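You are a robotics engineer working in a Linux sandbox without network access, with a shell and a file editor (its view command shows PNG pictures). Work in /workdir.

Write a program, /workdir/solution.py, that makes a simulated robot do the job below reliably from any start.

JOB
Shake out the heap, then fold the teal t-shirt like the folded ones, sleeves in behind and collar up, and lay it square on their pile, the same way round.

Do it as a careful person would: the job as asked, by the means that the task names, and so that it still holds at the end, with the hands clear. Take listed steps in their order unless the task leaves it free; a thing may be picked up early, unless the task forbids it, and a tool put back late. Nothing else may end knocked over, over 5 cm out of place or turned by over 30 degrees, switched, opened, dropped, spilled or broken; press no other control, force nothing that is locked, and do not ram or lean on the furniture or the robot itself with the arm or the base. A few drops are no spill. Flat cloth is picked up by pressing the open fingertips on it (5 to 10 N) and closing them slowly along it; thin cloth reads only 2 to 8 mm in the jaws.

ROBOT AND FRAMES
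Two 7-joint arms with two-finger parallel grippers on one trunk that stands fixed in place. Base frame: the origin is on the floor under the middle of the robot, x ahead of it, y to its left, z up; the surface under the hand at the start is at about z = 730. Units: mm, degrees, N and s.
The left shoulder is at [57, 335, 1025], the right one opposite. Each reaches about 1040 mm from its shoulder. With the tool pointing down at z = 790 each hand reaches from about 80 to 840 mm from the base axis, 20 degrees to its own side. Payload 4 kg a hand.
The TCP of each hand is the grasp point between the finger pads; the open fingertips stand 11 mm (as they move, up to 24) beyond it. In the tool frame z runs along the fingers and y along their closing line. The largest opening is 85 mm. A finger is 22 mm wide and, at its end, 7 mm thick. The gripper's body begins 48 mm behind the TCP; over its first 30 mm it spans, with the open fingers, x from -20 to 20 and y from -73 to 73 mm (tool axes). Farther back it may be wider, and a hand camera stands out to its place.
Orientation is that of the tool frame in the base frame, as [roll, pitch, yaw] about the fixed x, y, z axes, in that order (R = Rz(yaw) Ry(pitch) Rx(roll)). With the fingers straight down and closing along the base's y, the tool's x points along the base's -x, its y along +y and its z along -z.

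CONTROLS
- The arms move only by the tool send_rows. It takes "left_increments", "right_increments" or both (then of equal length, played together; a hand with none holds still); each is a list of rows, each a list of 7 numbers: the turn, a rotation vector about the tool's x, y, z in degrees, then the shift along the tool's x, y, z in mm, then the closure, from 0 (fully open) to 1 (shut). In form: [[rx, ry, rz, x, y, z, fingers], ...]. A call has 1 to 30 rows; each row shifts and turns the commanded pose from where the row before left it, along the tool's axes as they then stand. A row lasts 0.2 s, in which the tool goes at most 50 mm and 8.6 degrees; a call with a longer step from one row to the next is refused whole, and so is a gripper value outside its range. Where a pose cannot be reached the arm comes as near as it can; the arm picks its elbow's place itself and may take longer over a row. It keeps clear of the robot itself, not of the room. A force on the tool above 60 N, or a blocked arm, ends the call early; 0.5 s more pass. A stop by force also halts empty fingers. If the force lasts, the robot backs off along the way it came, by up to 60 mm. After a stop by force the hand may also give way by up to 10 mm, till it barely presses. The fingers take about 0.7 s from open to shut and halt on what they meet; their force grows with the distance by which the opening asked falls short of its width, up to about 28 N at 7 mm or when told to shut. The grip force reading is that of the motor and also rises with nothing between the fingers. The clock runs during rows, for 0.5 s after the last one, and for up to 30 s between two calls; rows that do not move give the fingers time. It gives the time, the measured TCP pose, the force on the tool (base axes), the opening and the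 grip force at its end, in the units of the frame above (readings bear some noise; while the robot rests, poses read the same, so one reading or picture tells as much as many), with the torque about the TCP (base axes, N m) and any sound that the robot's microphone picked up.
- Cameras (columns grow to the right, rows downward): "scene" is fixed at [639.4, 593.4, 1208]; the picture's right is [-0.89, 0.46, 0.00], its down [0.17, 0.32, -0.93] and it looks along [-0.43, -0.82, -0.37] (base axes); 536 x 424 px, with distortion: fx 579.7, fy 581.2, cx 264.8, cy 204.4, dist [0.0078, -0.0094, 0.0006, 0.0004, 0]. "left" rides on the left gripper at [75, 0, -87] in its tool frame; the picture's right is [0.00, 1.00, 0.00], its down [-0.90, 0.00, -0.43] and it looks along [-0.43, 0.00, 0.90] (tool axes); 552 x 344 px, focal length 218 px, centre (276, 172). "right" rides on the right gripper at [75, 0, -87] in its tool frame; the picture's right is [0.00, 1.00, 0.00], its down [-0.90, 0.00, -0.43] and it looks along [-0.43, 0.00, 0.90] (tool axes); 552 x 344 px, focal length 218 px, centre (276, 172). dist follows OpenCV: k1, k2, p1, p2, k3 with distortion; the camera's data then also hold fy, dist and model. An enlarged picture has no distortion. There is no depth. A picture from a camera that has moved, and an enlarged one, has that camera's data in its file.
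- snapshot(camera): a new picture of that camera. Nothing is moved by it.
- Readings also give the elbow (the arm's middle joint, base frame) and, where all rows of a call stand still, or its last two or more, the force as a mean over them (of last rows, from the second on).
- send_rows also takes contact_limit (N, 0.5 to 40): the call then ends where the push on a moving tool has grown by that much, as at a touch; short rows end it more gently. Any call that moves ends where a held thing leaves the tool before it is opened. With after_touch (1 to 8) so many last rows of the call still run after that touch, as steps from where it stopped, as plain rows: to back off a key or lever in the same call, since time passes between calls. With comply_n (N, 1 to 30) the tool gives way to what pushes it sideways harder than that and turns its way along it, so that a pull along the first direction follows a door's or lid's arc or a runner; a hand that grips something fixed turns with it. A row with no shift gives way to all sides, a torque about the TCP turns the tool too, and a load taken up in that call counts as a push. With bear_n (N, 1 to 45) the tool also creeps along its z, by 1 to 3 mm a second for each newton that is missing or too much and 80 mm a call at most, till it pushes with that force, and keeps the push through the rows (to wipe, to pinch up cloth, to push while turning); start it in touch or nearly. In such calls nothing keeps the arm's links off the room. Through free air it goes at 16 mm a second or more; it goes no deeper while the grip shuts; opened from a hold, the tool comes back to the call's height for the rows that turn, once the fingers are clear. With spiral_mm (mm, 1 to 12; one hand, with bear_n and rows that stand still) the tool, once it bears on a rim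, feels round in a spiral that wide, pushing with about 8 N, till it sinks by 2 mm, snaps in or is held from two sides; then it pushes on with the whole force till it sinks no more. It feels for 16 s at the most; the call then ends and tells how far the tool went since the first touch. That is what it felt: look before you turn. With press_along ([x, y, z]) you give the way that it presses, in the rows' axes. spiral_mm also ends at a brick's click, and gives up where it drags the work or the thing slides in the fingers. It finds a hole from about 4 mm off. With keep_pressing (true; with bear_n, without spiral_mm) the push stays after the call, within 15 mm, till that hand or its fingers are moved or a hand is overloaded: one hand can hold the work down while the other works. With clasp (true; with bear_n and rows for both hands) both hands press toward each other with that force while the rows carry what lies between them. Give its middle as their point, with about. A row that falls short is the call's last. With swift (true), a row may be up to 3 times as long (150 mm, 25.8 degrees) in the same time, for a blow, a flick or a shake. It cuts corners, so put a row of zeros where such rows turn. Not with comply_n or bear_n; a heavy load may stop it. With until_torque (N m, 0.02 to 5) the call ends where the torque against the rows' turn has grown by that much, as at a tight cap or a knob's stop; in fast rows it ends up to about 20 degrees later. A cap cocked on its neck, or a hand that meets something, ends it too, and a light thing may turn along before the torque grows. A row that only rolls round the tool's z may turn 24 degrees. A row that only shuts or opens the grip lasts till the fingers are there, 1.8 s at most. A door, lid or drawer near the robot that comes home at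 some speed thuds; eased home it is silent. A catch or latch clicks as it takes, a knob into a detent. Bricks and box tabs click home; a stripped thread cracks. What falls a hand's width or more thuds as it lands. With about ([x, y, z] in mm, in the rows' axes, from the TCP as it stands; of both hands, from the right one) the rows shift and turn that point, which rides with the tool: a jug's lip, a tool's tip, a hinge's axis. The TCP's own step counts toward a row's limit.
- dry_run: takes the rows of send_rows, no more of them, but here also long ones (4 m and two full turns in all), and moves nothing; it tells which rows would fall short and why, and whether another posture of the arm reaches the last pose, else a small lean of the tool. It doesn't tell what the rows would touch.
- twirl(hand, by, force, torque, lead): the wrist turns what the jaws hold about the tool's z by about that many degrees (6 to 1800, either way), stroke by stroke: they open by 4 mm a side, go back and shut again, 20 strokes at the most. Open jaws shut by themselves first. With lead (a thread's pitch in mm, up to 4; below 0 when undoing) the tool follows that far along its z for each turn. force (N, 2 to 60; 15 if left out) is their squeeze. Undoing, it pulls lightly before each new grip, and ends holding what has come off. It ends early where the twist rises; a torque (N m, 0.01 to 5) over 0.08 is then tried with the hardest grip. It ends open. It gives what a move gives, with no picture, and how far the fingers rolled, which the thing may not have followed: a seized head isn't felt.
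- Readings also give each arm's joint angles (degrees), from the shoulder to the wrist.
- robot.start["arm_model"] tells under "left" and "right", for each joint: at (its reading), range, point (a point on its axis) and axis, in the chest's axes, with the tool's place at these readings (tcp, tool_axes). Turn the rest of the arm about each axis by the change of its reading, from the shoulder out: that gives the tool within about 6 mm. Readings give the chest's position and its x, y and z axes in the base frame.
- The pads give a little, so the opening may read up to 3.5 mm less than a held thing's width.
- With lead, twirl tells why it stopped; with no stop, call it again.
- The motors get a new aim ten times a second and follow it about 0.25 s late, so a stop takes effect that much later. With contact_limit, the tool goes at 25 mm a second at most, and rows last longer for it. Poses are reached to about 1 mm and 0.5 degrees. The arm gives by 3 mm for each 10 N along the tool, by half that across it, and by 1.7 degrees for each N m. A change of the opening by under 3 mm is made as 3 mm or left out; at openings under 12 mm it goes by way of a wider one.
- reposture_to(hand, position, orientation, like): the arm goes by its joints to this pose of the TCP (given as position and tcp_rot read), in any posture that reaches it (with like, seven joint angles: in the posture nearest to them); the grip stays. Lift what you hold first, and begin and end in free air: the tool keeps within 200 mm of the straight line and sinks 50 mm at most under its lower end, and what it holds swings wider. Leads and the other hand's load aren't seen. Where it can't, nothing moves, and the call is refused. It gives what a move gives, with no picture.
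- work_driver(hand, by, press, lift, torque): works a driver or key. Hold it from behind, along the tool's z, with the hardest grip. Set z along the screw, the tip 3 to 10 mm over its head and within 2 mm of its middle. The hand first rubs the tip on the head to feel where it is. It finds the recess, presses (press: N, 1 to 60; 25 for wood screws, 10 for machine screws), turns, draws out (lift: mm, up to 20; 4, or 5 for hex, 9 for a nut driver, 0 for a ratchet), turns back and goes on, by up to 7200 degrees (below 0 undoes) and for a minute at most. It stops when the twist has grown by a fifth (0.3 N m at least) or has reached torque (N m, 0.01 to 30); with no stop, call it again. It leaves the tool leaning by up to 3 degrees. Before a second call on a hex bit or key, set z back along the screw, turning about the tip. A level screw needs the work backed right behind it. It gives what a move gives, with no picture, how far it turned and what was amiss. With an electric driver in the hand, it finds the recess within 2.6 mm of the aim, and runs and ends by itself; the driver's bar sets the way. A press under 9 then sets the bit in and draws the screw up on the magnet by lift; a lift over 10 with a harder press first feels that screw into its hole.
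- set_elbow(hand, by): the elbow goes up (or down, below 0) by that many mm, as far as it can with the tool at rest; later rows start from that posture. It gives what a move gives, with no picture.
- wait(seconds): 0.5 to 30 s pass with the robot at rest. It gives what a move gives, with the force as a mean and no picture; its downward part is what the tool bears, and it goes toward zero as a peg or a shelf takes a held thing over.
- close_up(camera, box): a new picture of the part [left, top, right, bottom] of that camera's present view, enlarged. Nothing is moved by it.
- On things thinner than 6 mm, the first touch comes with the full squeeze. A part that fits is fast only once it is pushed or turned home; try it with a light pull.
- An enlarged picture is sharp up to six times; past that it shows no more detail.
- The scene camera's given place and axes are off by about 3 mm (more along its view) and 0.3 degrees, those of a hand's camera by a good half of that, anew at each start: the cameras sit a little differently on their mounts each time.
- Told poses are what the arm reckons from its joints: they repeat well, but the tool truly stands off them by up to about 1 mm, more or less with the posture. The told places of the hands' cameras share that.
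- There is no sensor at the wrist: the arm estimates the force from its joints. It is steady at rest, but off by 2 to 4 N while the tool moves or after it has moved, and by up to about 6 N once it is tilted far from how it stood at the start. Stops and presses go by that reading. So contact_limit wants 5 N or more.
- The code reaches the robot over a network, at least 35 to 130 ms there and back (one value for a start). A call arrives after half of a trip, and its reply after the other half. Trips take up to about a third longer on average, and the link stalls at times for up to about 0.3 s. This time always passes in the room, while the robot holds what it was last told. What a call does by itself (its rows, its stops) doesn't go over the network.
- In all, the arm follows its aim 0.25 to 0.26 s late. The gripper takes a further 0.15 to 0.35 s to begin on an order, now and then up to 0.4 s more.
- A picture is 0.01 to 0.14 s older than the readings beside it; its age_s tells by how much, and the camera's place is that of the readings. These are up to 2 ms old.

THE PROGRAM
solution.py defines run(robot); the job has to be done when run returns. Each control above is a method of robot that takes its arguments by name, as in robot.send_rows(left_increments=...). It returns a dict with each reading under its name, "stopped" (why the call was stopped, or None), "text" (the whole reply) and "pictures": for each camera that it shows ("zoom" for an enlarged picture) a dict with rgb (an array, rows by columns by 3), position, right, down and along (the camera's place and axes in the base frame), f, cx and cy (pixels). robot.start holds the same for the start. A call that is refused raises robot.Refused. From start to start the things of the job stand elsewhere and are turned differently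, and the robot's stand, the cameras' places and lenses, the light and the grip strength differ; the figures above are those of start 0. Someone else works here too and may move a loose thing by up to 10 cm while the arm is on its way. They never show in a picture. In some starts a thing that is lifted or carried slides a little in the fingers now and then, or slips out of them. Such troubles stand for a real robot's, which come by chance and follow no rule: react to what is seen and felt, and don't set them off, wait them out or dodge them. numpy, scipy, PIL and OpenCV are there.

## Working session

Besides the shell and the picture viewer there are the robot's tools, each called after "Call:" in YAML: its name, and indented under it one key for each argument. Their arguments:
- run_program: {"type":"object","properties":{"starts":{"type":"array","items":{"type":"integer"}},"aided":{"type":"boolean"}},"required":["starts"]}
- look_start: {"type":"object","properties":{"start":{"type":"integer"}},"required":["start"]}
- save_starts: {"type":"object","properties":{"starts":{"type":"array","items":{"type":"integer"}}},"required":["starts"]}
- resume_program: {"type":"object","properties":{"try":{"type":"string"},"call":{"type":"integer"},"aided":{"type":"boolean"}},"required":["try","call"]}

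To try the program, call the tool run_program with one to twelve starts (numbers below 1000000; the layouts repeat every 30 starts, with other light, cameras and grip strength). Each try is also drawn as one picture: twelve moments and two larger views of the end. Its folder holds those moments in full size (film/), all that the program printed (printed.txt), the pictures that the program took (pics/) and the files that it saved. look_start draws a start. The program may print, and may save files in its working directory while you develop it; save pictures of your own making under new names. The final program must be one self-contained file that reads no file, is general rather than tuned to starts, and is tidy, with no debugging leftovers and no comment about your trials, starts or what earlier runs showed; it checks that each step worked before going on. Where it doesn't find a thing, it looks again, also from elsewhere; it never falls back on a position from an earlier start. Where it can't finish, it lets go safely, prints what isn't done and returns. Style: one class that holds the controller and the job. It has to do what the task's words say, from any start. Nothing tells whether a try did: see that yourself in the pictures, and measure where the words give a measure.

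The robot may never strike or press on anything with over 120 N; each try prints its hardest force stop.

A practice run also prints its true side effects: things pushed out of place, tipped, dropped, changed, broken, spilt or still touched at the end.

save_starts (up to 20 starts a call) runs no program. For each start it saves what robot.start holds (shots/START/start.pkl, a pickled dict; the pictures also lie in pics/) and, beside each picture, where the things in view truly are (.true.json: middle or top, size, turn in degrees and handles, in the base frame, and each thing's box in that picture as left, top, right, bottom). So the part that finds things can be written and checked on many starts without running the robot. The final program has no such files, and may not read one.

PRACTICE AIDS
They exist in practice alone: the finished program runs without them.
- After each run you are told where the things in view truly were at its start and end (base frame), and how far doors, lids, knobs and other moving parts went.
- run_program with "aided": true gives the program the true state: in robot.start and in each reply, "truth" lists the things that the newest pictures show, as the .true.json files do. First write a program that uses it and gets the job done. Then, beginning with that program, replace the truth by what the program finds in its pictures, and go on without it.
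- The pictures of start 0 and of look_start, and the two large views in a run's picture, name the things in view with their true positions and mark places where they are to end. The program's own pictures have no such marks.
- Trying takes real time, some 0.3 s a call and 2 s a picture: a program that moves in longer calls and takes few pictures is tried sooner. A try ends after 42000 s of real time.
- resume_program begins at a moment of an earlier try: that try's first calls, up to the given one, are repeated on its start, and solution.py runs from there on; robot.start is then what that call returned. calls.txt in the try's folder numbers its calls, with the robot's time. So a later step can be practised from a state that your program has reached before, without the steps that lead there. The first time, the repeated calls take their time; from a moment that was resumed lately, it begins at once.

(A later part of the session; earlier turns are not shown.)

```bash
cd /workdir; ls; ls runs | tail -30; cat tmp/t9.py; for s in 30 31 32 33 34 35 36 37; do echo == $s; cat runs/009_start$s/log.txt 2>/dev/null | cut -c1-200 | head -20; done
```

```text
base.py
core.py
e1.py
e2.py
e3.py
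kin.py
mk.sh
mock0.py
pics
runs
shots
sim
solution.py
src
start0
tile.py
tmp
vis.py
006_start19
006_start2
006_start22
006_start3
006_start5
006_start6
006_start9
007_start3
007_start8
008_start11
008_start13
008_start14
008_start16
008_start17
008_start18
008_start21
008_start23
008_start25
008_start4
008_start7
008_start8
009_start30
009_start31
009_start32
009_start33
009_start34
009_start35
009_start36
009_start37
010_start14


def run(robot):
    import time
    if robot.start["clock"] > 1:
        open("log.txt", "a").write(f"resumed at {time.ctime()} keys {list(robot.start)}\n")
        print("resumed", time.ctime(), list(robot.start))
        return
    job = Dev(robot)
    job.log(time.ctime())
    seed = int(abs(robot.start["right_position"][0] * 10 + robot.start["left_position"][1] * 70))
    jitter, jaw = ((0.5, 40), (1.2, 40), (0.5, 28), (1.2, 28))[np.random.RandomState(seed).randint(4)]
    job.log("variant", jitter, jaw)
    job.look()
    job.find_pile()
    middle = GRID[job.shirt].mean()
    cloth = GRID[job.shirt & (job.distance < -12) & job.within_reach(RIGHT, GRID)]
    tip = cloth[np.argmax(np.abs(cloth - middle))]
    place, yaw = job.grip_near(RIGHT, tip, heading(middle - tip), 400)
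    yaw = wrap(yaw, 180)
    job.go({LEFT: job.look_pose(LEFT, 380)})
    job.go({RIGHT: job.pose(RIGHT, place, TABLE + 156, yaw, opening=jaw)})

    def rows(openings, z=None):
        base = job.aim[RIGHT].copy()
        for step, opening in enumerate(openings):
            shift = jitter / 2 * (-1) ** step * toward(yaw)
            job.aim = {**job.aim, RIGHT: np.r_[base[0] + shift.real, base[1] + shift.imag, base[2], base[3:6], opening]}
            job.pause(1)

    job.glide({RIGHT: job.pose(RIGHT, place, TABLE + 7, yaw, opening=jaw)}, speed=300)
    job.send()
    job.settle()
    rows([jaw, jaw, .7 * jaw, .4 * jaw, 0, 0, 0])
    job.send([RIGHT], bear_n=8)
    job.settle()
    rows([job.state["right_grip_width"] + 5] * 2 + [0, 0, 0])
    job.send([RIGHT], bear_n=8)
    job.settle()
    other = place + 150 * unit(place - middle)
    other = complex(max(other.real, 250), np.clip(other.imag, -330, 150))
    job.glide({RIGHT: job.pose(RIGHT, place, TABLE + 120)}, {RIGHT: job.pose(RIGHT, other, TABLE + 20)}, speed=450)
    job.send()
    job.set_fingers([RIGHT], jaw)
    job.glide({RIGHT: job.pose(RIGHT, z=TABLE + 45)}, speed=300, ease=False)
    other += 35 * unit(middle - place)
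    job.glide({RIGHT: job.pose(RIGHT, other)}, speed=300, ease=False)
    job.glide({RIGHT: job.pose(RIGHT, other, TABLE - 0.5)}, speed=300, ease=False)
    rows([jaw, .7 * jaw, .4 * jaw, 0, 0, 0])
    job.send()
    job.glide({RIGHT: job.pose(RIGHT, z=TABLE + 100)}, speed=450, ease=False)
    job.send()
    job.log("end", time.ctime())
== 30
[    0 c   0.0] Tue Dec 29 23:07:33 2026
[    0 c   0.0] variant 1.2 40
[   15 c   8.1] went right | l 510,186,1049 e0,0,0 F1,1,1 w85.1 g0 q-5,27,-37,76,16,82,149 el31,70,-10 | r 411,-179,1339 e0,0,-0 F0,0,-2 w85.1 g0 q6,-1,-16,58,-1,98,2 el-2,-0,-1
[   32 c  16.3] went left | l 411,179,1340 e-0,-0,1 F-1,0,0 w85.1 g0 q17,-1,-6,58,-1,99,1 el-0,1,-1 | r 411,-179,1339 e-0,0,-0 F-2,0,-2 w85.1 g0 q6,-1,-16,58,-1,98,2 el-2,-0,-1
[   40 c  18.7] went left | l 410,379,1339 e0,1,-0 F1,0,-2 w85.1 g0 q-3,-5,4,61,0,99,1 el-0,2,-0 | r 410,-179,1339 e-0,0,-0 F-1,1,-2 w85.1 g0 q6,-1,-16,58,-1,98,2 el-2,-0,-1
[   48 c  22.0] went right | l 410,379,1340 e0,0,-0 F0,1,-1 w85.1 g0 q-3,-5,4,61,0,99,1 el-0,2,-0 | r 504,126,910 e-0,0,-0 F-1,-0,-1 w85.1 g0 q47,52,3,51,-2,78,15 el1,1,5
[   66 c  23.5] sent 4 | l 410,379,1340 e-0,0,0 F1,1,-1 w85.1 g0 q-3,-5,4,61,0,99,1 el-0,2,-0 | r 504,126,761 e0,-0,0 F-0,-1,-1 w40.1 g0 q46,61,2,60,-2,60,15 el3,1,4
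[  216 c  26.4] sent 7 bear_n | l 410,379,1340 e-0,-0,0 F1,1,-1 w85.1 g0 q-3,-5,4,61,0,99,1 el-0,2,-0 | r 504,130,758 e-0,3,-3 F-3,-0,10 w6.5 g11 q47,61,2,60,-2,59,14 el2,3,3
[  295 c  28.0] sent 5 bear_n | l 410,379,1340 e0,0,0 F1,1,-1 w85.1 g0 q-3,-5,4,61,0,99,1 el0,2,-0 | r 505,129,758 e1,-1,-0 F-3,0,8 w4.0 g30 q46,61,2,60,-2,59,14 el2,-0,7
[  375 c  29.7] sent 4 | l 410,379,1340 e0,0,0 F-1,0,0 w85.1 g0 q-3,-5,5,61,0,99,1 el-1,2,-0 | r 587,148,767 e-1,-2,-7 F-1,-1,-1 w4.0 g30 q42,73,2,30,-2,77,18 el5,-0,8
[  508 c  32.6] sent 11 | l 410,379,1340 e-0,-0,0 F-2,1,-0 w85.1 g0 q-3,-5,5,61,-0,99,1 el0,2,-0 | r 568,124,760 e0,4,7 F-2,2,8 w4.4 g30 q42,67,1,45,-1,68,18 el3,-1,10
[  571 c  33.8] sent 2 | l 410,379,1340 e0,-0,-0 F-1,1,-1 w85.1 g0 q-3,-5,4,61,-0,99,1 el0,2,-0 | r 568,118,847 e0,-3,-7 F-2,-0,-1 w4.0 g30 q42,62,1,40,-0,78,18 el4,-1,5
[  571 c  33.8] end Tue Dec 29 23:17:04 2026
== 31
[    0 c   0.0] Tue Dec 29 23:07:04 2026
[    0 c   0.0] variant 0.5 40
[   18 c   8.0] went right | l 478,258,1067 e0,-0,0 F-0,-1,-1 w85.3 g0 q-23,22,-48,83,16,82,155 el24,82,-12 | r 411,-179,1340 e0,-0,0 F-0,-0,-1 w85.3 g0 q21,-1,-2,58,-0,99,1 el1,-2,-1
[   38 c  16.4] went left | l 411,179,1340 e-0,-0,0 F-1,1,-0 w85.3 g0 q10,-1,-12,57,-0,99,1 el-1,-0,-1 | r 411,-179,1340 e0,-0,0 F-1,-0,-1 w85.3 g0 q21,-1,-2,58,-0,99,1 el1,-2,-1
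[   44 c  18.4] went left | l 410,379,1340 e0,0,0 F-1,-1,0 w85.3 g0 q-4,-5,4,61,-0,99,1 el-1,2,-1 | r 411,-179,1340 e0,-0,0 F-0,0,0 w85.3 g0 q21,-1,-2,58,-0,99,1 el1,-2,-1
[   56 c  24.6] went right | l 410,379,1340 e-0,0,0 F1,1,3 w85.3 g0 q-4,-5,4,61,0,99,1 el-1,2,-1 | r 370,112,909 e0,-0,-1 F0,0,0 w85.3 g0 q57,38,4,79,-3,64,-106 el-3,3,3
[   75 c  25.9] sent 4 | l 410,379,1340 e-0,0,0 F1,0,2 w85.3 g0 q-4,-5,4,61,0,99,1 el-1,2,-1 | r 370,112,763 e-0,0,2 F-0,-0,2 w38.3 g1 q57,50,4,86,-4,45,-105 el-5,7,3
[  237 c  28.9] sent 7 bear_n | l 410,379,1340 e-0,0,0 F1,1,2 w85.3 g0 q-4,-5,4,61,0,99,1 el-1,2,-1 | r 369,114,762 e-1,2,-1 F-1,0,7 w6.1 g13 q57,50,4,86,-4,44,-105 el-4,7,2
[  351 c  31.2] sent 5 bear_n | l 410,379,1340 e-0,-0,-0 F1,1,2 w85.3 g0 q-4,-5,4,61,0,99,1 el-1,2,-1 | r 369,113,762 e-0,-0,-0 F-0,0,7 w4.3 g22 q58,50,4,86,-4,44,-105 el-5,7,3
[  428 c  32.7] sent 4 | l 410,379,1340 e0,-0,0 F0,0,1 w85.3 g0 q-4,-5,4,61,-0,99,1 el-1,2,-1 | r 281,148,770 e1,-2,-4 F2,-0,2 w4.3 g23 q68,48,5,89,-6,44,-114 el-5,8,1
[  622 c  37.2] sent 11 | l 410,379,1340 e0,-0,0 F0,-0,1 w85.3 g0 q-4,-5,4,61,0,99,1 el-1,2,-1 | r 302,124,758 e1,1,5 F-0,-2,8 w8.4 g17 q65,48,6,92,-6,40,-111 el-10,7,5
[  662 c  38.1] sent 2 | l 410,379,1340 e0,-0,0 F0,1,1 w85.3 g0 q-4,-5,4,61,0,99,1 el-1,2,-1 | r 299,121,849 e-1,-1,-5 F1,0,-1 w8.4 g17 q65,39,4,90,-4,52,-113 el-5,6,2
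[  662 c  38.1] end Tue Dec 29 23:18:06 2026
== 32
[    0 c   0.0] Tue Dec 29 23:07:06 2026
[    0 c   0.0] variant 1.2 28
[   18 c   7.8] went right | l 514,358,1025 e0,0,0 F0,0,-1 w85.1 g0 q22,24,39,85,-15,77,-162 el10,-73,-8 | r 410,-179,1340 e-0,-0,0 F-1,2,-0 w85.1 g0 q14,-1,-8,57,-1,99,1 el-0,-1,-1
[   38 c  16.7] went left | l 411,178,1340 e-0,-1,0 F-1,1,0 w85.1 g0 q29,-2,6,58,-0,99,1 el1,3,-1 | r 410,-179,1340 e-0,-0,0 F1,2,-1 w85.1 g0 q14,-1,-8,57,-1,99,1 el-0,-1,-1
[   44 c  19.1] went left | l 409,379,1340 e-1,0,0 F-0,-2,0 w85.1 g0 q-4,-5,4,61,-0,99,1 el-0,2,-0 | r 411,-179,1340 e-0,0,0 F1,3,0 w85.1 g0 q14,-1,-8,57,-1,99,1 el-0,-1,-1
[   52 c  22.2] went right | l 410,379,1340 e-0,-0,-0 F0,-0,1 w85.1 g0 q-4,-5,4,61,0,99,1 el-0,2,-0 | r 370,-64,909 e-0,0,-1 F2,1,-1 w85.1 g0 q42,23,2,106,-1,52,22 el2,1,1
[   67 c  23.6] sent 4 | l 411,379,1340 e1,0,-0 F-1,1,0 w85.1 g0 q-4,-5,4,61,0,99,0 el1,2,-1 | r 371,-64,761 e1,-0,-0 F1,0,1 w28.3 g0 q41,39,1,114,-1,27,23 el5,-2,2
[  169 c  26.0] sent 7 bear_n | l 411,379,1340 e-0,-0,0 F-1,1,0 w85.1 g0 q-4,-5,4,61,0,99,0 el0,2,-1 | r 372,-64,758 e1,-0,-3 F2,0,9 w2.1 g31 q42,40,1,114,-1,26,22 el3,3,0
[  247 c  27.6] sent 5 bear_n | l 411,379,1340 e0,0,0 F-1,1,0 w85.1 g0 q-4,-5,4,61,0,99,0 el0,2,-1 | r 372,-63,758 e-1,-0,0 F1,-0,8 w2.1 g32 q41,40,1,113,-1,27,23 el6,-1,1
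[  316 c  29.2] sent 5 | l 411,379,1339 e0,-0,-0 F1,0,2 w85.1 g0 q-4,-5,4,61,-1,99,1 el-0,2,-1 | r 295,-194,771 e-1,0,-3 F1,3,-0 w2.1 g33 q29,30,-1,139,1,11,31 el10,-4,-1
[  423 c  32.0] sent 11 | l 410,379,1340 e-1,-0,0 F-1,0,1 w85.1 g0 q-4,-6,4,62,0,99,0 el-4,2,-0 | r 316,-163,756 e3,1,3 F2,1,6 w4.4 g33 q32,34,-1,133,1,12,28 el5,-7,3
[  472 c  33.1] sent 2 | l 410,379,1339 e-0,0,-0 F-1,-1,0 w85.1 g0 q-4,-5,4,61,-0,100,1 el2,2,-0 | r 312,-166,851 e-2,-2,-3 F0,2,-2 w4.4 g32 q34,18,1,129,-0,33,29 el4,-0,1
[  472 c  33.1] end Tue Dec 29 23:14:59 2026
== 33
[    0 c   0.0] Tue Dec 29 23:07:35 2026
[    0 c   0.0] variant 0.5 28
[   16 c   7.6] went right | l 481,252,1075 e0,0,0 F-1,-0,1 w85.3 g0 q-4,18,-21,81,6,82,164 el8,34,-1 | r 411,-180,1340 e0,-0,-0 F3,0,0 w85.3 g0 q7,-1,-15,57,-1,99,1 el-1,0,-1
[   36 c  16.6] went left | l 411,179,1340 e0,0,1 F0,-2,1 w85.3 g0 q12,-1,-10,57,-1,99,1 el2,-0,-1 | r 410,-179,1340 e-0,-0,-0 F2,-0,0 w85.3 g0 q7,-1,-15,57,-1,99,1 el-1,0,-1
[   44 c  19.4] went left | l 410,378,1339 e0,-1,-0 F0,-2,0 w85.3 g0 q-2,-5,5,61,0,99,1 el-2,3,-1 | r 411,-179,1340 e-0,-0,-0 F2,-0,0 w85.3 g0 q7,-1,-15,57,-1,99,1 el-1,0,-1
[   58 c  24.6] went right | l 410,378,1339 e0,-1,-0 F-0,-1,0 w85.3 g0 q-2,-5,5,61,0,99,1 el-2,3,-1 | r 504,-40,910 e0,0,0 F-0,-0,0 w85.3 g0 q35,36,4,81,-3,63,-87 el-3,6,3
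[  131 c  26.8] sent 4 | l 410,379,1340 e0,0,1 F0,-0,0 w85.3 g0 q-2,-5,5,61,0,99,1 el-1,3,-1 | r 505,-39,763 e1,1,2 F-1,0,7 w25.9 g1 q35,49,4,88,-4,43,-86 el-4,8,4
[  305 c  30.0] sent 7 bear_n | l 410,379,1340 e0,0,0 F0,-0,0 w85.3 g0 q-2,-5,5,61,0,99,1 el-2,3,-1 | r 506,-39,764 e1,0,1 F1,0,8 w4.3 g29 q35,49,4,88,-4,43,-86 el-3,8,3
[  401 c  31.8] sent 5 bear_n | l 410,379,1340 e0,0,0 F0,-0,0 w85.3 g0 q-2,-5,5,61,0,99,1 el-2,3,-1 | r 507,-39,764 e0,-0,0 F1,1,8 w4.3 g28 q35,49,4,88,-4,43,-86 el-2,6,3
[  479 c  33.4] sent 5 | l 410,379,1340 e0,-0,0 F1,-2,0 w85.3 g0 q-2,-5,6,61,-0,100,1 el0,3,-1 | r 592,-161,770 e-3,-2,-4 F-1,1,2 w4.3 g29 q20,51,5,81,-4,49,-71 el0,11,-0
[  645 c  37.5] sent 11 | l 409,379,1340 e-1,0,-0 F0,-2,-0 w85.3 g0 q-2,-5,5,61,0,99,1 el-2,3,-0 | r 576,-131,761 e2,1,8 F-1,0,13 w4.7 g29 q24,51,5,83,-5,46,-73 el-4,8,6
[  689 c  38.7] sent 2 | l 410,379,1340 e-0,-0,-0 F1,-1,0 w85.3 g0 q-2,-5,5,61,1,100,1 el1,3,-1 | r 572,-131,847 e-2,0,-7 F0,1,-0 w4.7 g29 q24,43,4,80,-4,57,-75 el1,10,0
[  689 c  38.7] end Tue Dec 29 23:19:04 2026
== 34
[    0 c   0.0] Tue Dec 29 23:07:06 2026
[    0 c   0.0] variant 1.2 40
[   17 c   7.8] went right | l 481,253,1079 e0,0,0 F1,1,1 w85.0 g0 q-12,19,-31,81,9,83,161 el13,51,-5 | r 410,-179,1340 e-0,0,0 F1,2,-0 w85.0 g0 q12,-1,-10,57,-1,99,1 el-0,0,-1
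[   37 c  16.6] went left | l 411,179,1341 e-0,0,1 F2,-0,0 w85.0 g0 q12,-1,-10,57,-0,99,1 el1,-0,-1 | r 411,-179,1340 e-0,-0,0 F3,2,-0 w85.0 g0 q12,-1,-10,57,-1,99,1 el-0,0,-1
[   43 c  18.4] went left | l 409,379,1340 e-1,1,0 F3,1,1 w85.0 g0 q-2,-6,6,62,0,99,1 el-3,3,-0 | r 410,-179,1340 e-0,0,0 F2,2,-1 w85.0 g0 q12,-1,-10,57,-1,99,1 el-0,0,-1
[   49 c  21.4] went right | l 410,379,1340 e0,0,-0 F4,-1,1 w85.0 g0 q-2,-5,6,61,0,99,1 el0,3,-1 | r 498,124,910 e-0,0,0 F-0,1,0 w85.0 g0 q47,51,3,53,-2,77,16 el-0,2,5
[   62 c  22.8] sent 4 | l 409,378,1340 e-1,-1,-0 F2,-1,-0 w85.0 g0 q-2,-5,5,61,1,99,0 el-1,3,-1 | r 498,124,760 e0,-0,-1 F0,2,1 w40.6 g0 q47,60,2,62,-2,58,16 el2,3,4
[  158 c  24.7] sent 7 bear_n | l 409,378,1340 e-0,0,0 F2,-1,0 w85.0 g0 q-2,-5,5,61,1,99,0 el1,3,-0 | r 500,126,757 e1,2,-3 F-0,0,10 w6.6 g14 q47,60,2,62,-2,58,16 el3,2,2
[  286 c  26.8] sent 5 bear_n | l 409,378,1340 e0,0,-0 F2,-1,0 w85.0 g0 q-2,-5,5,61,1,99,0 el1,3,-0 | r 499,126,757 e-0,-0,0 F0,1,8 w6.2 g17 q47,61,2,61,-2,58,16 el1,2,4
[  353 c  28.2] sent 4 | l 409,378,1340 e0,0,0 F1,-0,1 w85.0 g0 q-2,-6,6,62,-0,99,1 el-2,3,-0 | r 578,149,769 e-1,-1,-5 F0,1,1 w5.9 g16 q43,73,2,30,-2,77,18 el4,1,6
[  535 c  31.9] sent 11 | l 409,378,1340 e0,0,0 F2,-0,2 w85.0 g0 q-2,-5,5,61,1,99,0 el-0,3,-1 | r 560,122,758 e1,2,4 F-0,2,8 w5.9 g23 q43,66,1,48,-1,66,19 el2,0,10
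[  586 c  32.8] sent 2 | l 409,378,1339 e0,0,-1 F2,0,2 w85.0 g0 q-2,-5,6,61,0,99,1 el-0,3,-1 | r 559,118,847 e-1,-2,-7 F1,-0,-1 w5.9 g22 q42,60,1,44,-1,76,19 el4,-2,7
[  586 c  32.8] end Tue Dec 29 23:16:53 2026
== 35
[    0 c   0.0] Tue Dec 29 23:07:06 2026
[    0 c   0.0] variant 1.2 28
[   25 c   7.9] went right | l 406,215,1098 e0,-0,0 F0,-0,1 w85.3 g0 q-1,8,-23,89,3,84,158 el8,20,-1 | r 410,-179,1340 e-0,0,0 F1,0,-2 w85.3 g0 q17,-1,-6,57,-1,99,1 el1,-1,-1
[   43 c  16.6] went left | l 411,179,1340 e0,0,0 F1,-1,1 w85.3 g0 q6,-1,-16,57,-1,99,2 el-1,-0,-1 | r 411,-179,1340 e-0,0,0 F0,-1,-1 w85.3 g0 q17,-1,-6,57,-1,99,1 el1,-1,-1
[   49 c  18.9] went left | l 410,379,1340 e-0,0,-0 F2,-2,2 w85.3 g0 q-8,-5,1,61,-1,99,2 el-1,-1,-0 | r 411,-179,1340 e-0,0,0 F0,-1,-1 w85.3 g0 q17,-1,-6,57,-1,99,1 el1,-1,-1
[   55 c  22.0] went right | l 410,378,1340 e0,-0,-0 F1,-1,2 w85.3 g0 q-8,-5,1,61,-1,99,2 el-1,-1,-0 | r 373,-62,910 e-1,-0,-0 F1,-0,1 w85.3 g0 q42,23,2,105,-1,52,22 el1,-0,1
[   71 c  23.4] sent 4 | l 410,379,1340 e-0,0,-0 F1,-1,2 w85.3 g0 q-8,-5,0,61,-0,99,1 el-1,-1,-0 | r 374,-61,762 e0,1,1 F1,-1,1 w28.0 g0 q41,39,1,113,-1,28,22 el2,0,2
[  160 c  25.4] sent 7 bear_n | l 410,379,1340 e0,0,0 F1,-1,1 w85.3 g0 q-8,-5,0,61,-0,99,1 el-1,-1,-0 | r 376,-61,758 e1,0,-3 F2,-2,8 w3.2 g7 q40,40,0,113,-1,27,23 el8,-1,0
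[  272 c  27.6] sent 5 bear_n | l 410,379,1340 e-0,0,0 F1,-1,1 w85.3 g0 q-8,-5,0,61,-0,99,1 el-1,-1,-0 | r 376,-60,758 e0,-0,-0 F1,-3,8 w2.4 g26 q41,40,1,112,-1,28,22 el4,1,1
[  345 c  29.4] sent 5 | l 410,379,1340 e0,0,-0 F1,-1,0 w85.3 g0 q-8,-5,1,61,-0,99,1 el-0,-1,-0 | r 299,-193,772 e-1,-1,-2 F1,1,0 w2.4 g26 q29,30,-0,138,2,12,30 el9,-3,-1
[  458 c  32.2] sent 11 | l 410,379,1340 e-0,0,0 F1,-1,0 w85.3 g0 q-8,-5,1,60,-1,100,1 el2,-1,-0 | r 318,-161,756 e1,1,3 F-0,1,8 w4.1 g26 q32,34,-1,132,1,14,27 el5,-7,2
[  505 c  33.2] sent 2 | l 410,378,1340 e0,-1,0 F1,0,-0 w85.3 g0 q-8,-5,1,61,-1,99,2 el-0,-1,-1 | r 316,-164,851 e-1,-2,-3 F1,-1,-1 w4.1 g25 q33,18,0,129,0,33,29 el4,-2,0
[  505 c  33.2] end Tue Dec 29 23:15:31 2026
== 36
[    0 c   0.0] Tue Dec 29 23:07:06 2026
[    0 c   0.0] variant 0.5 28
[   18 c   7.9] went right | l 409,210,1096 e0,-0,0 F-1,0,-1 w85.1 g0 q-13,11,-39,88,7,84,154 el16,38,-2 | r 411,-179,1340 e0,-0,0 F2,-1,1 w85.1 g0 q15,-1,-8,57,-0,99,1 el1,-0,-1
[   37 c  16.3] went left | l 411,179,1340 e0,0,0 F-1,2,-3 w85.1 g0 q4,-1,-18,57,-1,99,1 el-0,-1,-1 | r 411,-179,1340 e0,-0,0 F2,-0,3 w85.1 g0 q15,-1,-8,57,-0,99,1 el1,-0,-1
[   43 c  18.6] went left | l 409,379,1339 e-1,-0,-0 F-1,2,-2 w85.1 g0 q-4,-6,4,61,-0,99,1 el-2,2,-1 | r 411,-179,1340 e0,-0,0 F2,-1,3 w85.1 g0 q15,-1,-8,57,-0,99,1 el1,-0,-1
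[   55 c  24.8] went right | l 410,378,1340 e0,-0,0 F-1,3,-2 w85.1 g0 q-4,-5,4,61,-0,99,1 el-1,2,-1 | r 370,110,910 e-0,0,-0 F1,-1,1 w85.1 g0 q58,37,5,79,-4,64,-107 el-6,6,4
[   77 c  26.2] sent 4 | l 410,380,1340 e-0,1,-0 F-1,2,-2 w85.1 g0 q-4,-5,4,61,-0,100,1 el1,2,-1 | r 370,110,764 e0,-0,3 F0,-2,5 w28.1 g1 q58,49,5,86,-5,45,-106 el-6,7,4
[  266 c  29.1] sent 7 bear_n | l 410,380,1340 e0,-0,0 F-1,2,-2 w85.1 g0 q-4,-5,4,61,-0,100,1 el1,2,-0 | r 370,111,763 e-0,1,-0 F-0,-1,7 w4.0 g29 q57,49,5,86,-5,44,-105 el-6,7,2
[  355 c  30.9] sent 5 bear_n | l 410,380,1340 e-0,0,0 F-1,2,-2 w85.1 g0 q-4,-5,4,61,-0,100,1 el1,2,-0 | r 370,111,763 e0,0,-0 F1,-0,9 w4.0 g29 q58,49,5,87,-5,44,-106 el-8,8,4
[  425 c  32.3] sent 4 | l 410,380,1340 e0,-0,-0 F0,2,-2 w85.1 g0 q-4,-5,4,61,-0,99,1 el-1,3,-0 | r 279,148,771 e0,-2,-3 F3,-1,0 w4.0 g29 q69,48,6,89,-6,44,-115 el-10,9,0
[  771 c  40.8] sent 11 | l 409,379,1340 e0,-0,0 F-0,3,-1 w85.1 g0 q-4,-5,4,61,0,99,1 el-1,3,-0 | r 302,125,759 e2,3,6 F4,1,13 w5.9 g15 q65,47,6,93,-7,40,-111 el-11,5,5
[  804 c  42.3] sent 2 | l 410,379,1340 e0,-0,0 F-1,4,-2 w85.1 g0 q-4,-5,4,61,0,99,1 el-1,3,-0 | r 299,122,848 e-2,-1,-6 F1,-2,2 w4.3 g29 q65,39,5,88,-5,53,-113 el-4,10,-1
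[  804 c  42.3] end Tue Dec 29 23:20:31 2026
== 37
[    0 c   0.0] Tue Dec 29 23:07:06 2026
[    0 c   0.0] variant 0.5 28
[   19 c   8.0] went right | l 489,239,1016 e0,0,0 F0,0,-1 w85.2 g0 q-30,37,-74,87,36,82,135 el76,160,-58 | r 411,-180,1340 e0,-1,-0 F0,1,1 w85.2 g0 q15,-1,-7,58,-1,99,1 el-1,-1,-1
[   36 c  15.5] went left | l 411,179,1340 e0,0,0 F-1,1,0 w85.2 g0 q16,-1,-7,57,-0,99,1 el1,1,-1 | r 411,-179,1340 e-0,0,-0 F-1,0,1 w85.2 g0 q15,-1,-7,58,-1,99,1 el-1,-1,-1
[   42 c  17.8] went left | l 410,379,1339 e-0,0,-0 F0,2,0 w85.2 g0 q1,-5,8,61,1,99,0 el0,5,-1 | r 411,-179,1340 e-0,0,-0 F-0,2,1 w85.2 g0 q15,-1,-7,58,-1,99,1 el-1,-1,-1
[   48 c  20.9] went right | l 410,379,1339 e-0,0,-0 F1,2,1 w85.2 g0 q1,-5,8,61,1,99,0 el0,5,-1 | r 370,-34,911 e-0,-0,1 F-1,-0,2 w85.2 g0 q46,25,3,102,-2,54,10 el-0,2,2
[   81 c  22.3] sent 4 | l 410,379,1340 e-0,0,-0 F-0,2,0 w85.2 g0 q1,-5,8,61,1,99,0 el0,5,-1 | r 372,-33,766 e2,1,5 F-2,-1,15 w28.5 g2 q45,40,2,110,-2,29,10 el-1,-1,6
[  316 c  25.3] sent 7 bear_n | l 410,378,1340 e1,-1,0 F-0,2,0 w85.2 g0 q1,-5,8,61,1,99,0 el1,5,-0 | r 372,-34,766 e-1,-1,-0 F-1,-2,7 w5.3 g31 q45,40,2,109,-2,31,10 el2,2,2
[  446 c  27.1] sent 5 bear_n | l 410,378,1340 e0,0,0 F-0,2,0 w85.2 g0 q1,-5,8,61,1,99,0 el0,5,-1 | r 372,-34,766 e-0,0,-0 F-1,-2,7 w5.3 g31 q44,40,2,110,-2,30,10 el3,2,2
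[  547 c  28.9] sent 5 | l 410,378,1340 e0,-0,-0 F-1,2,0 w85.2 g0 q1,-5,8,61,1,99,0 el0,5,-1 | r 276,-151,772 e0,-0,-1 F-1,3,2 w4.7 g31 q39,30,-0,137,-0,13,13 el9,-1,0
[  854 c  37.4] sent 11 | l 410,378,1340 e-0,0,0 F-1,2,0 w85.2 g0 q2,-6,8,62,2,99,-1 el-2,6,-1 | r 300,-123,760 e4,1,6 F1,-4,19 w7.8 g14 q42,34,1,131,-0,14,11 el0,-4,5
[  883 c  38.5] sent 2 | l 410,379,1340 e0,0,0 F-2,2,-0 w85.2 g0 q1,-6,8,62,0,99,0 el-2,5,-0 | r 296,-124,848 e-2,-0,-6 F-1,0,-0 w5.6 g7 q40,20,-1,127,-0,34,12 el11,-0,-2
[  883 c  38.5] end Tue Dec 29 23:21:49 2026
```

```bash
cd /workdir; wc src/*.py; sed -n 1,420p src/main.py
```

```text
  209  1183 10273 src/a_base.py
  150   624  6286 src/dev.py
  750  4742 39828 src/main.py
    4     3    35 src/var.py
 1113  6552 56422 total
"""Shakes out a heaped t-shirt, folds it and lays it on the pile of folded ones.

Lengths are in mm and angles in degrees. A place on the table is the complex number x + iy.
A place on a shirt is counted from its middle line at the armpits: real toward the collar,
imaginary to the side. A placement (origin, axis) turns the second into the first.
A hand's pose is [x, y, z, yaw, tilt x, tilt y, opening]: the place of its fingertips, the way
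its camera stands out, the way its fingers lean from straight down, and the gap between them.
"""
import cv2
import numpy as np
from scipy import ndimage
from scipy.interpolate import PchipInterpolator, interp1d
from scipy.spatial.distance import cdist
from scipy.spatial.transform import Rotation

LEFT, RIGHT = HANDS = ("left", "right")
SIDE = {LEFT: 1, RIGHT: -1}
SHOULDER = {LEFT: np.array([57.0, 335.0, 1025.0]), RIGHT: np.array([57.0, -335.0, 1025.0])}
UPPER_ARM, FOREARM, HAND, TIP = 421.0, 314.0, 334.0, 24.0
JAW = 40.0
FINGERS_IN_VIEW = np.array([(0, 325), (50, 264), (108, 254), (135, 234), (174, 193), (213, 193),
                            (213, 242), (190, 298), (276, 298), (276, 344), (0, 344)])

TABLE, PILE_TOP = 730.0, 766.0
NEAREST, RIGHTMOST, REACH = 215.0, -418.0, 922.0
CELL = 2.0
GRID = (110 + CELL * np.arange(445))[:, None] + 1j * (-540 + CELL * np.arange(665))

HEM, CUFF, COLLAR = -360 + 230j, 116 + 345j, 282 + 70j
HALF_OUTLINE = np.array([HEM, 230j, -7 + 279j, CUFF, 222 + 174j, 250 + 136j, 268 + 84j, COLLAR, 264 + 40j])
PRINT = 35.0
HOLDS = ((HEM, CUFF, 0), (HEM, HEM, 150), (CUFF, CUFF, 200), (CUFF, HEM, 300))
HALF_WIDTH, LENGTH = 139.0, 356.0
CREASE = COLLAR.real - LENGTH


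def toward(angle):
    return np.exp(1j * np.radians(angle))


def heading(way):
    return np.angle(way, deg=True)


def unit(way):
    return way / (np.abs(way) + 1e-9)


def dot(a, b):
    return (a * np.conj(b)).real


def flat(point):
    return complex(point[0], point[1])


def wrap(angle, period=360.0):
    return (angle + period / 2) % period - period / 2


def on_side(place, side):
    return complex(place.real, side * place.imag)


def outline(low=-np.inf, high=np.inf, end=-np.inf):
    """Points and outward normals round the shirt, folded in at two sides and at the hem's end."""
    corners = np.r_[HALF_OUTLINE, HALF_OUTLINE[::-1].conj(), HEM]
    corners = np.maximum(corners.real, end) + 1j * np.clip(corners.imag, low, high)
    walked = np.r_[0, np.cumsum(np.abs(np.diff(corners)) + 1e-6)]
    points = np.interp(np.arange(3, walked[-1], 6), walked, corners)
    return points, 1j * unit(np.roll(points, -1) - np.roll(points, 1))


def cell(places):
    index = (np.asarray(places) - GRID[0, 0]) / CELL
    return np.array([index.real, index.imag])


def sample(field, places):
    return ndimage.map_coordinates(field, cell(np.atleast_1d(places)), order=1, mode="nearest")


def signed_distance(mask):
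    """Distance to the edge of a region, below zero inside it."""
    steps = ndimage.distance_transform_edt(~mask) - ndimage.distance_transform_edt(mask)
    return ndimage.gaussian_filter(CELL * (steps - 0.5 * np.sign(steps)), 1)


def slope(field, places):
    return unit(sum(way * (sample(field, places + 4 * way) - sample(field, places - 4 * way)) for way in (1, 1j)))


def largest(mask):
    labels, count = ndimage.label(mask)
    return labels == 1 + np.argmax(np.bincount(labels.ravel())[1:]) if count else mask


def enclosed(places):
    corners = np.round(cell(places)[::-1].T).astype(np.int32)
    return cv2.fillPoly(np.zeros(GRID.shape, np.uint8), [corners], 1) > 0


class ShirtFolder:
    LIFT, RIM, SWEEP, LOW, APEX, INSET, PULL, PACE = 170, -10, 60, 22, 200, 15, 4, 300

    def __init__(self, robot):
        self.robot = robot
        self.state = robot.start
        self.aim = {hand: self.start_pose(hand) for hand in HANDS}
        self.queue = []
        self.twist = {}
        self.pictures = []
        self.shirt = self.distance = self.ink = None
        self.pile = self.placement = None
        self.mishaps = self.lays = 0

    # ------------------------------------------------------------------ arms

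    def position(self, hand):
        return self.state[hand + "_position"] + self.rotation(hand).apply([0, 0, TIP])

    def rotation(self, hand):
        return Rotation.from_euler("xyz", self.state[hand + "_tcp_rot"], degrees=True)

    @staticmethod
    def outward(hand, place):
        return place - flat(SHOULDER[hand])

    def start_pose(self, hand):
        position = self.position(hand)
        near = heading(self.outward(hand, flat(position))) - SIDE[hand] * self.state[hand + "_joint angles"][6]
        yaw = heading(flat(self.rotation(hand).apply([1, 0, 0])))
        return np.array([*position, near + wrap(yaw - near), 0, 0, 85])

    def lean_range(self, hand, place, z):
        """The least and the greatest outward lean of the fingers with which the arm reaches a point."""
        lean = np.arange(-40.0, 130.0, 0.25)
        out = abs(self.outward(hand, place)) - HAND * np.sin(np.radians(lean))
        up = z - SHOULDER[hand][2] + HAND * np.cos(np.radians(lean))
        span = np.hypot(out, up)
        bend = np.arccos(np.clip((FOREARM ** 2 + span ** 2 - UPPER_ARM ** 2) / (2 * FOREARM * span), -1, 1))
        wrist = np.degrees(np.arctan2(up, out) - bend) - lean + 90
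        excess = np.maximum.reduce([span - 718, 275 - span, 170 - out, 3 * (wrist - 105), 0 * lean])
        best = np.flatnonzero(excess <= excess.min())
        return lean[best[0]], lean[best[-1]]

    def frame(self, hand, pose):
        out, tilt = unit(self.outward(hand, flat(pose))), flat(pose[4:6])
        tilt += out * (np.clip(dot(tilt, out), *self.lean_range(hand, flat(pose), pose[2])) - dot(tilt, out))
        return (Rotation.from_rotvec([tilt.imag, -tilt.real, 0], degrees=True)
                * Rotation.from_euler("xz", [180, pose[3]], degrees=True))

    def joints(self, hand, pose):
        """Where foot, shoulder, elbow, wrist and fingertips are when the elbow is at its highest."""
        shoulder, wrist = SHOULDER[hand], pose[:3] - self.frame(hand, pose).apply([0, 0, HAND])
        span = np.linalg.norm(wrist - shoulder)
        way = (wrist - shoulder) / span
        along = min((UPPER_ARM ** 2 + span ** 2 - FOREARM ** 2) / (2 * span), UPPER_ARM)
        up = ([0, 0, 1] - way[2] * way) / np.hypot(way[0], way[1])
        elbow = shoulder + along * way + np.sqrt(UPPER_ARM ** 2 - along ** 2) * up
        return np.array([[*shoulder[:2], TABLE], shoulder, elbow, wrist, pose[:3]])

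    def go(self, poses):
        """Takes free hands to poses, each as soon as the other arm leaves it room."""
        self.send()
        waiting = [hand for hand, pose in poses.items() if np.abs(pose - self.aim[hand])[:6].max() > 1]
        waiting.sort(key=lambda hand: -self.clearance({**self.aim, hand: poses[hand]}))
        for hand in waiting:
            try:
                self.reposture(hand, poses[hand])
            except self.robot.Refused:
                self.glide({hand: poses[hand]})
                self.send()

    def reposture(self, hand, pose):
        """Takes a free hand to a pose by its joints, with the elbow high and a little inward."""
        frame, (_, shoulder, elbow, wrist, tip) = self.frame(hand, pose), self.joints(hand, pose)
        out = unit(flat(wrist - shoulder))
        upper, fore, tool = (np.degrees(np.arctan2(dot(flat(link), out), link[2])) for link in (elbow - shoulder, wrist - elbow, tip - wrist))
        like = np.array([-SIDE[hand] * heading(out), upper, 8, fore - upper, 0, wrap(tool - fore), SIDE[hand] * (heading(out) - pose[3])])
        self.state = self.robot.reposture_to(hand=hand, position=(tip - frame.apply([0, 0, TIP])).tolist(), like=like.tolist(),
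                                             orientation=frame.as_euler("xyz", degrees=True).tolist())
        self.aim = {**self.aim, hand: np.r_[pose[:6], self.aim[hand][6]]}

    def clearance(self, poses):
        """The least distance between the middle lines of the two arms."""
        share = np.linspace(0, 1, 8)[:, None, None]
        arms = (self.joints(hand, pose) for hand, pose in poses.items())
        return cdist(*((arm[:-1] + share * np.diff(arm, axis=0)).reshape(-1, 3) for arm in arms)).min()

    def make_room(self, poses, level=False):
        """Leans the hand that is nearer to the robot outward till the arms are well apart.

        With level it leans only about the line along which its fingers close.
        """
        hand = min(poses, key=lambda hand: poses[hand][0])
        way = unit(self.outward(hand, flat(poses[hand])))
        if level:
            way = toward(poses[hand][3]) * np.sign(dot(way, toward(poses[hand][3])))
        for _ in range(9):
            if len(poses) < 2 or self.clearance(poses) > 165:
                break
            poses[hand][4:6] += 5 * way.real, 5 * way.imag
        return poses

    def within_reach(self, hand, places):
        """Where a hand can pinch without its wrist meeting the side wall or its own foot."""
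        out = np.abs(self.outward(hand, places))
        wrist = self.outward(hand, places).imag * np.maximum(280 / out, 1) + SHOULDER[hand][1]
        return (200 < out) & (out < REACH) & (np.real(places) > NEAREST) & (wrist > RIGHTMOST)

    def room_for_both(self, places):
        return self.clearance({hand: self.pose(hand, place, TABLE + 56) for hand, place in places.items()}) > 140

    def pose(self, hand, place=None, z=None, yaw=None, tilt=0j, opening=None):
        """The hand's aimed pose with the given parts changed."""
        place = flat(self.aim[hand]) if place is None else place
        given = [place.real, place.imag, z, yaw, tilt.real, tilt.imag, opening]
        return np.array([old if new is None else new for old, new in zip(self.aim[hand], given)], float)

    def pair(self, middle, line, span, z):
        """Poses of the two holding hands, the left one lying toward the heading line from the right one."""
        return self.make_room({hand: self.pose(hand, middle + SIDE[hand] * span / 2 * toward(line), z, line + self.twist[hand])
                               for hand in HANDS})

    def held_line(self):
        left, right = flat(self.aim[LEFT]), flat(self.aim[RIGHT])
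        return (left + right) / 2, 90 + wrap(heading(left - right) - 90), abs(left - right)

    def glide(self, *stops, speed=600.0, ease=True):
        """Queues one even move through the stops, each a dict of poses by hand."""
        keys = [self.aim]
        for stop in stops:
            keys.append({**keys[-1], **stop})
        ways = {hand: interp1d(np.linspace(0, 1, len(keys)), [key[hand] for key in keys], axis=0) for hand in HANDS}
        share = np.linspace(0, 1, len(stops) * max(3, 24 // len(stops)) + 1)
        cost = np.full(len(share) - 1, 1e-4)
        for hand, way in ways.items():
            poses = way(share)
            frames = Rotation.concatenate([self.frame(hand, pose) for pose in poses])
            turns = np.degrees((frames[:-1].inv() * frames[1:]).magnitude())
            shifts = np.linalg.norm(np.diff(poses[:, :3], axis=0), axis=1)
            cost = np.maximum.reduce([cost, turns / (20 if speed > 200 else 7), shifts / (speed * 0.2)])
        total = np.r_[0, np.cumsum(cost)]
        rows = np.ones(max(1, int(np.ceil(total[-1] + ease - 0.05))))
        rows[[0, -1]] = 0.5 if ease else 1.0
        for at in np.interp(np.cumsum(rows) / rows.sum() * total[-1], total, share):
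            self.queue.append({hand: way(at) for hand, way in ways.items()})
        self.aim = keys[-1]

    def pause(self, rows):
        self.queue += [{hand: pose.copy() for hand, pose in self.aim.items()}] * rows

    def increments(self, hand, poses):
        frame, rows = self.rotation(hand), []
        position = np.array(self.state[hand + "_position"])
        for pose in poses:
            goal = self.frame(hand, pose)
            turn = (frame.inv() * goal).as_rotvec(degrees=True)
            shift = frame.inv().apply(pose[:3] - goal.apply([0, 0, TIP]) - position)
            turn *= min(1, 25 / max(np.linalg.norm(turn), 1e-9))
            shift *= min(1, 148 / max(np.linalg.norm(shift), 1e-9))
            rows.append([float(value) for value in (*turn, *shift, np.clip(1 - pose[6] / 85, 0, 1))])
            position, frame = position + frame.apply(shift), frame * Rotation.from_rotvec(turn, degrees=True)
        return rows

    def send(self, hands=HANDS, **options):
        """Plays the queued rows. A stop that was not asked for or a lost hold raises RuntimeError."""
        while self.queue:
            batch, self.queue = self.queue[:30], self.queue[30:]
            rows = {hand + "_increments": self.increments(hand, [row[hand] for row in batch]) for hand in hands}
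            steps = np.concatenate(list(rows.values()))
            if np.linalg.norm(steps[:, :3], axis=1).max() > 8.5 or np.linalg.norm(steps[:, 3:6], axis=1).max() > 49.5:
                rows["swift"] = True
            self.state = self.robot.send_rows(**rows, **options)
            if self.state["stopped"]:
                self.queue = []
                self.aim = dict(min(batch, key=lambda row: sum(np.linalg.norm(row[hand][:3] - self.position(hand)) for hand in hands)))
                self.settle()
                if "contact_limit" not in options:
                    raise RuntimeError(self.state["stopped"])
        self.check_hold()

    def settle(self):
        """Takes the places where the hands are as their aims."""
        self.aim = {hand: np.r_[self.position(hand), self.aim[hand][3:]] for hand in HANDS}

    def check_hold(self):
        for hand in self.twist:
            if self.state[hand + "_grip_width"] < 1.0:
                raise RuntimeError(f"the {hand} hand is empty")

    # ------------------------------------------------------------------ gripping

    def level_grip(self, hand, place, yaw):
        """The nearest yaw, and the tilt, with which both fingertips reach the table at a place."""
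        out = heading(self.outward(hand, place))
        lean = np.clip(0, *self.lean_range(hand, place, TABLE + 25))
        limit = max(55 - 1.5 * abs(lean), 0) if lean else 90
        off = np.clip(wrap(yaw - out, 180), -limit, limit)
        return yaw + off - wrap(yaw - out, 180), toward(out + off) * lean / np.cos(np.radians(off))

    def off_pile(self, places):
        """How far outside the pile's edges places lie, below zero on it."""
        places = (places - self.pile[0]) / self.pile[1] - CREASE - LENGTH / 2
        return np.maximum(np.abs(np.real(places)) - LENGTH / 2, np.abs(np.imag(places)) - HALF_WIDTH)

    def floor(self, place, margin=0.0):
        return PILE_TOP if self.off_pile(place) < margin else TABLE

    def grip_near(self, hand, place, yaw, radius=120, rim=3):
        """The place nearest to the given one where both fingertips come down rim inside the shirt's edge, and the yaw there."""
        yaw = self.level_grip(hand, place, yaw)[0]
        spots = GRID[self.shirt & (np.abs(GRID - place) < radius)]
        spots = spots[self.within_reach(hand, spots) & (np.abs(self.off_pile(spots) - 12) > 32)]
        for pad in (7 + 0.5j * JAW, 7 - 0.5j * JAW, -7 + 0.5j * JAW, -7 - 0.5j * JAW):
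            spots = spots[sample(self.distance, spots + pad * toward(yaw)) < -(max(rim, 5 * self.mishaps) if self.mishaps else rim)]
        if not len(spots):
            raise RuntimeError("there is no cloth to pinch")
        return spots[np.argmin(np.abs(spots - place))], yaw

    def choose_turns(self, stops):
        """Half turns of the hands that suit wrists and cameras at all stops, each of (place, yaw) by hand."""
        hands = list(stops[0])

        def strain(turns):
            rolls, worst = [], 0.0
            for stop in stops:
                cameras = []
                for hand, turn in zip(hands, turns):
                    place, yaw = stop[hand]
                    cameras.append(place + 75 * toward(yaw + turn))
                    rolls.append(abs(yaw + turn - heading(self.outward(hand, place))))
                    worst = max(worst, rolls[-1], -270 - cameras[-1].imag)
                if len(cameras) == 2:
                    worst = max(worst, 245 - abs(cameras[0] - cameras[1]))
            return max(worst, 130) + 0.1 * np.mean(rolls)

        return dict(zip(hands, min((180.0 * (np.array(turns) - 3) for turns in np.ndindex(*[7] * len(hands))), key=strain)))

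    def pinch(self, grips, line=0.0, later=()):
        """Presses the open fingertips on the cloth and shuts them. grips: (place, yaw) by hand.

        later holds (middle, line, span) of the poses that the pair of hands will pass.
        """
        stops = [grips] + [{hand: (middle + SIDE[hand] * span / 2 * toward(turned), grips[hand][1] + turned - line) for hand in grips}
                           for middle, turned, span in later]
        turns, down = self.choose_turns(stops), {}
        for hand, (place, yaw) in grips.items():
            down[hand] = self.pose(hand, place, self.floor(place) + 9, *self.level_grip(hand, place, yaw + turns[hand]), JAW)
        self.make_room(down, level=True)
        self.go(self.make_room({hand: np.r_[pose[:2], TABLE + 156, pose[3:]] for hand, pose in down.items()}))
        self.glide(down, speed=300)
        self.send()
        if any(np.linalg.norm(self.position(hand)[:2] - down[hand][:2]) > 12 for hand in grips):
            raise RuntimeError("the cloth is out of reach")
        self.twist.update({hand: down[hand][3] - line for hand in grips})
        lean = max(abs(flat(pose[4:6])) for pose in down.values())
        self.squeeze(list(grips), [JAW] * (3 + int(lean / 15)) + [0.8 * JAW, 0.6 * JAW, 0.4 * JAW, 0, 0])
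        weak = [hand for hand in grips if self.state[hand + "_finger_force"] < 14]
        if weak:
            self.squeeze(weak, [max(self.state[hand + "_grip_width"] for hand in weak) + 6] * 2 + [0, 0, 0])

    def squeeze(self, hands, openings):
        """Runs the fingers through these openings while they bear on the cloth."""
        self.settle()
        for step, opening in enumerate(openings):
            self.aim = {**self.aim, **{hand: np.r_[self.aim[hand][0] + 0.2 * (-1) ** step, self.aim[hand][1:6], opening] for hand in hands}}
            self.pause(1)
        self.send(hands, bear_n=8)
        self.settle()

    def release(self, sweep=0j):
        """Queues opening the fingers, brushing them along by sweep and lifting them off the cloth."""
        hands, self.twist = list(self.twist), {}
        self.set_fingers(hands, JAW)
        for shift, rise in ((0j, 1), (0j, 1), (sweep, 4)):
            self.glide({hand: self.pose(hand, flat(self.aim[hand]) + shift, self.aim[hand][2] + rise) for hand in hands}, speed=150, ease=False)
        self.glide({hand: self.pose(hand, z=self.aim[hand][2] + 130) for hand in hands}, speed=400, ease=False)

    def put_down(self):
        """Lowers whatever is still held to the table and lets go of it."""
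        self.queue = []
        hands, self.twist = list(self.twist), {}
        self.settle()
        self.glide({hand: self.pose(hand, z=PILE_TOP + 66) for hand in hands if self.aim[hand][2] > PILE_TOP + 66}, speed=400)
        self.twist = dict.fromkeys(hands or HANDS)
        self.release()

    # ------------------------------------------------------------------ seeing

    def look_pose(self, hand, aside):
        place = 420 + 1j * SIDE[hand] * aside
        out = self.outward(hand, place)
        return self.pose(hand, place, 1318, heading(out), 25 * unit(out))

    def set_fingers(self, hands, opening):
        self.aim = {**self.aim, **{hand: np.r_[self.aim[hand][:6], opening] for hand in hands}}
        self.pause(2)

    def look(self, hands=HANDS, aside=175):
        """Raises the hands, takes their pictures and finds the shirt in them."""
        self.go({hand: self.look_pose(hand, aside) for hand in hands})
        if any(self.aim[hand][6] < 85 for hand in hands):
            self.set_fingers(hands, 85)
            self.send()
        self.pictures = [self.robot.snapshot(camera=hand)["pictures"][hand] for hand in hands]
        self.find_shirt(TABLE + 4)

    def colours(self, z):
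        """Maps, at a height, of where all cameras see the shirt's teal, the pile's purple and a print."""
        fingers = [FINGERS_IN_VIEW, FINGERS_IN_VIEW * [-1, 1] + [552, 0]]
        clear = cv2.fillPoly(np.ones(self.pictures[0]["rgb"].shape[:2], np.float32), fingers, 0)
        shares = np.full((3, *GRID.shape), np.inf)
        for picture in self.pictures:
            rays = np.dstack([GRID.real, GRID.imag, np.full(GRID.shape, z)]) - picture["position"]
            depth = np.maximum(rays @ picture["along"], 1)
            pixels = np.float32(np.dstack([picture[centre] - 0.5 + picture["f"] * (rays @ picture[axis]) / depth
                                           for centre, axis in (("cx", "right"), ("cy", "down"))]))
            seen = cv2.remap(clear, pixels, None, cv2.INTER_LINEAR) > 0.99
```

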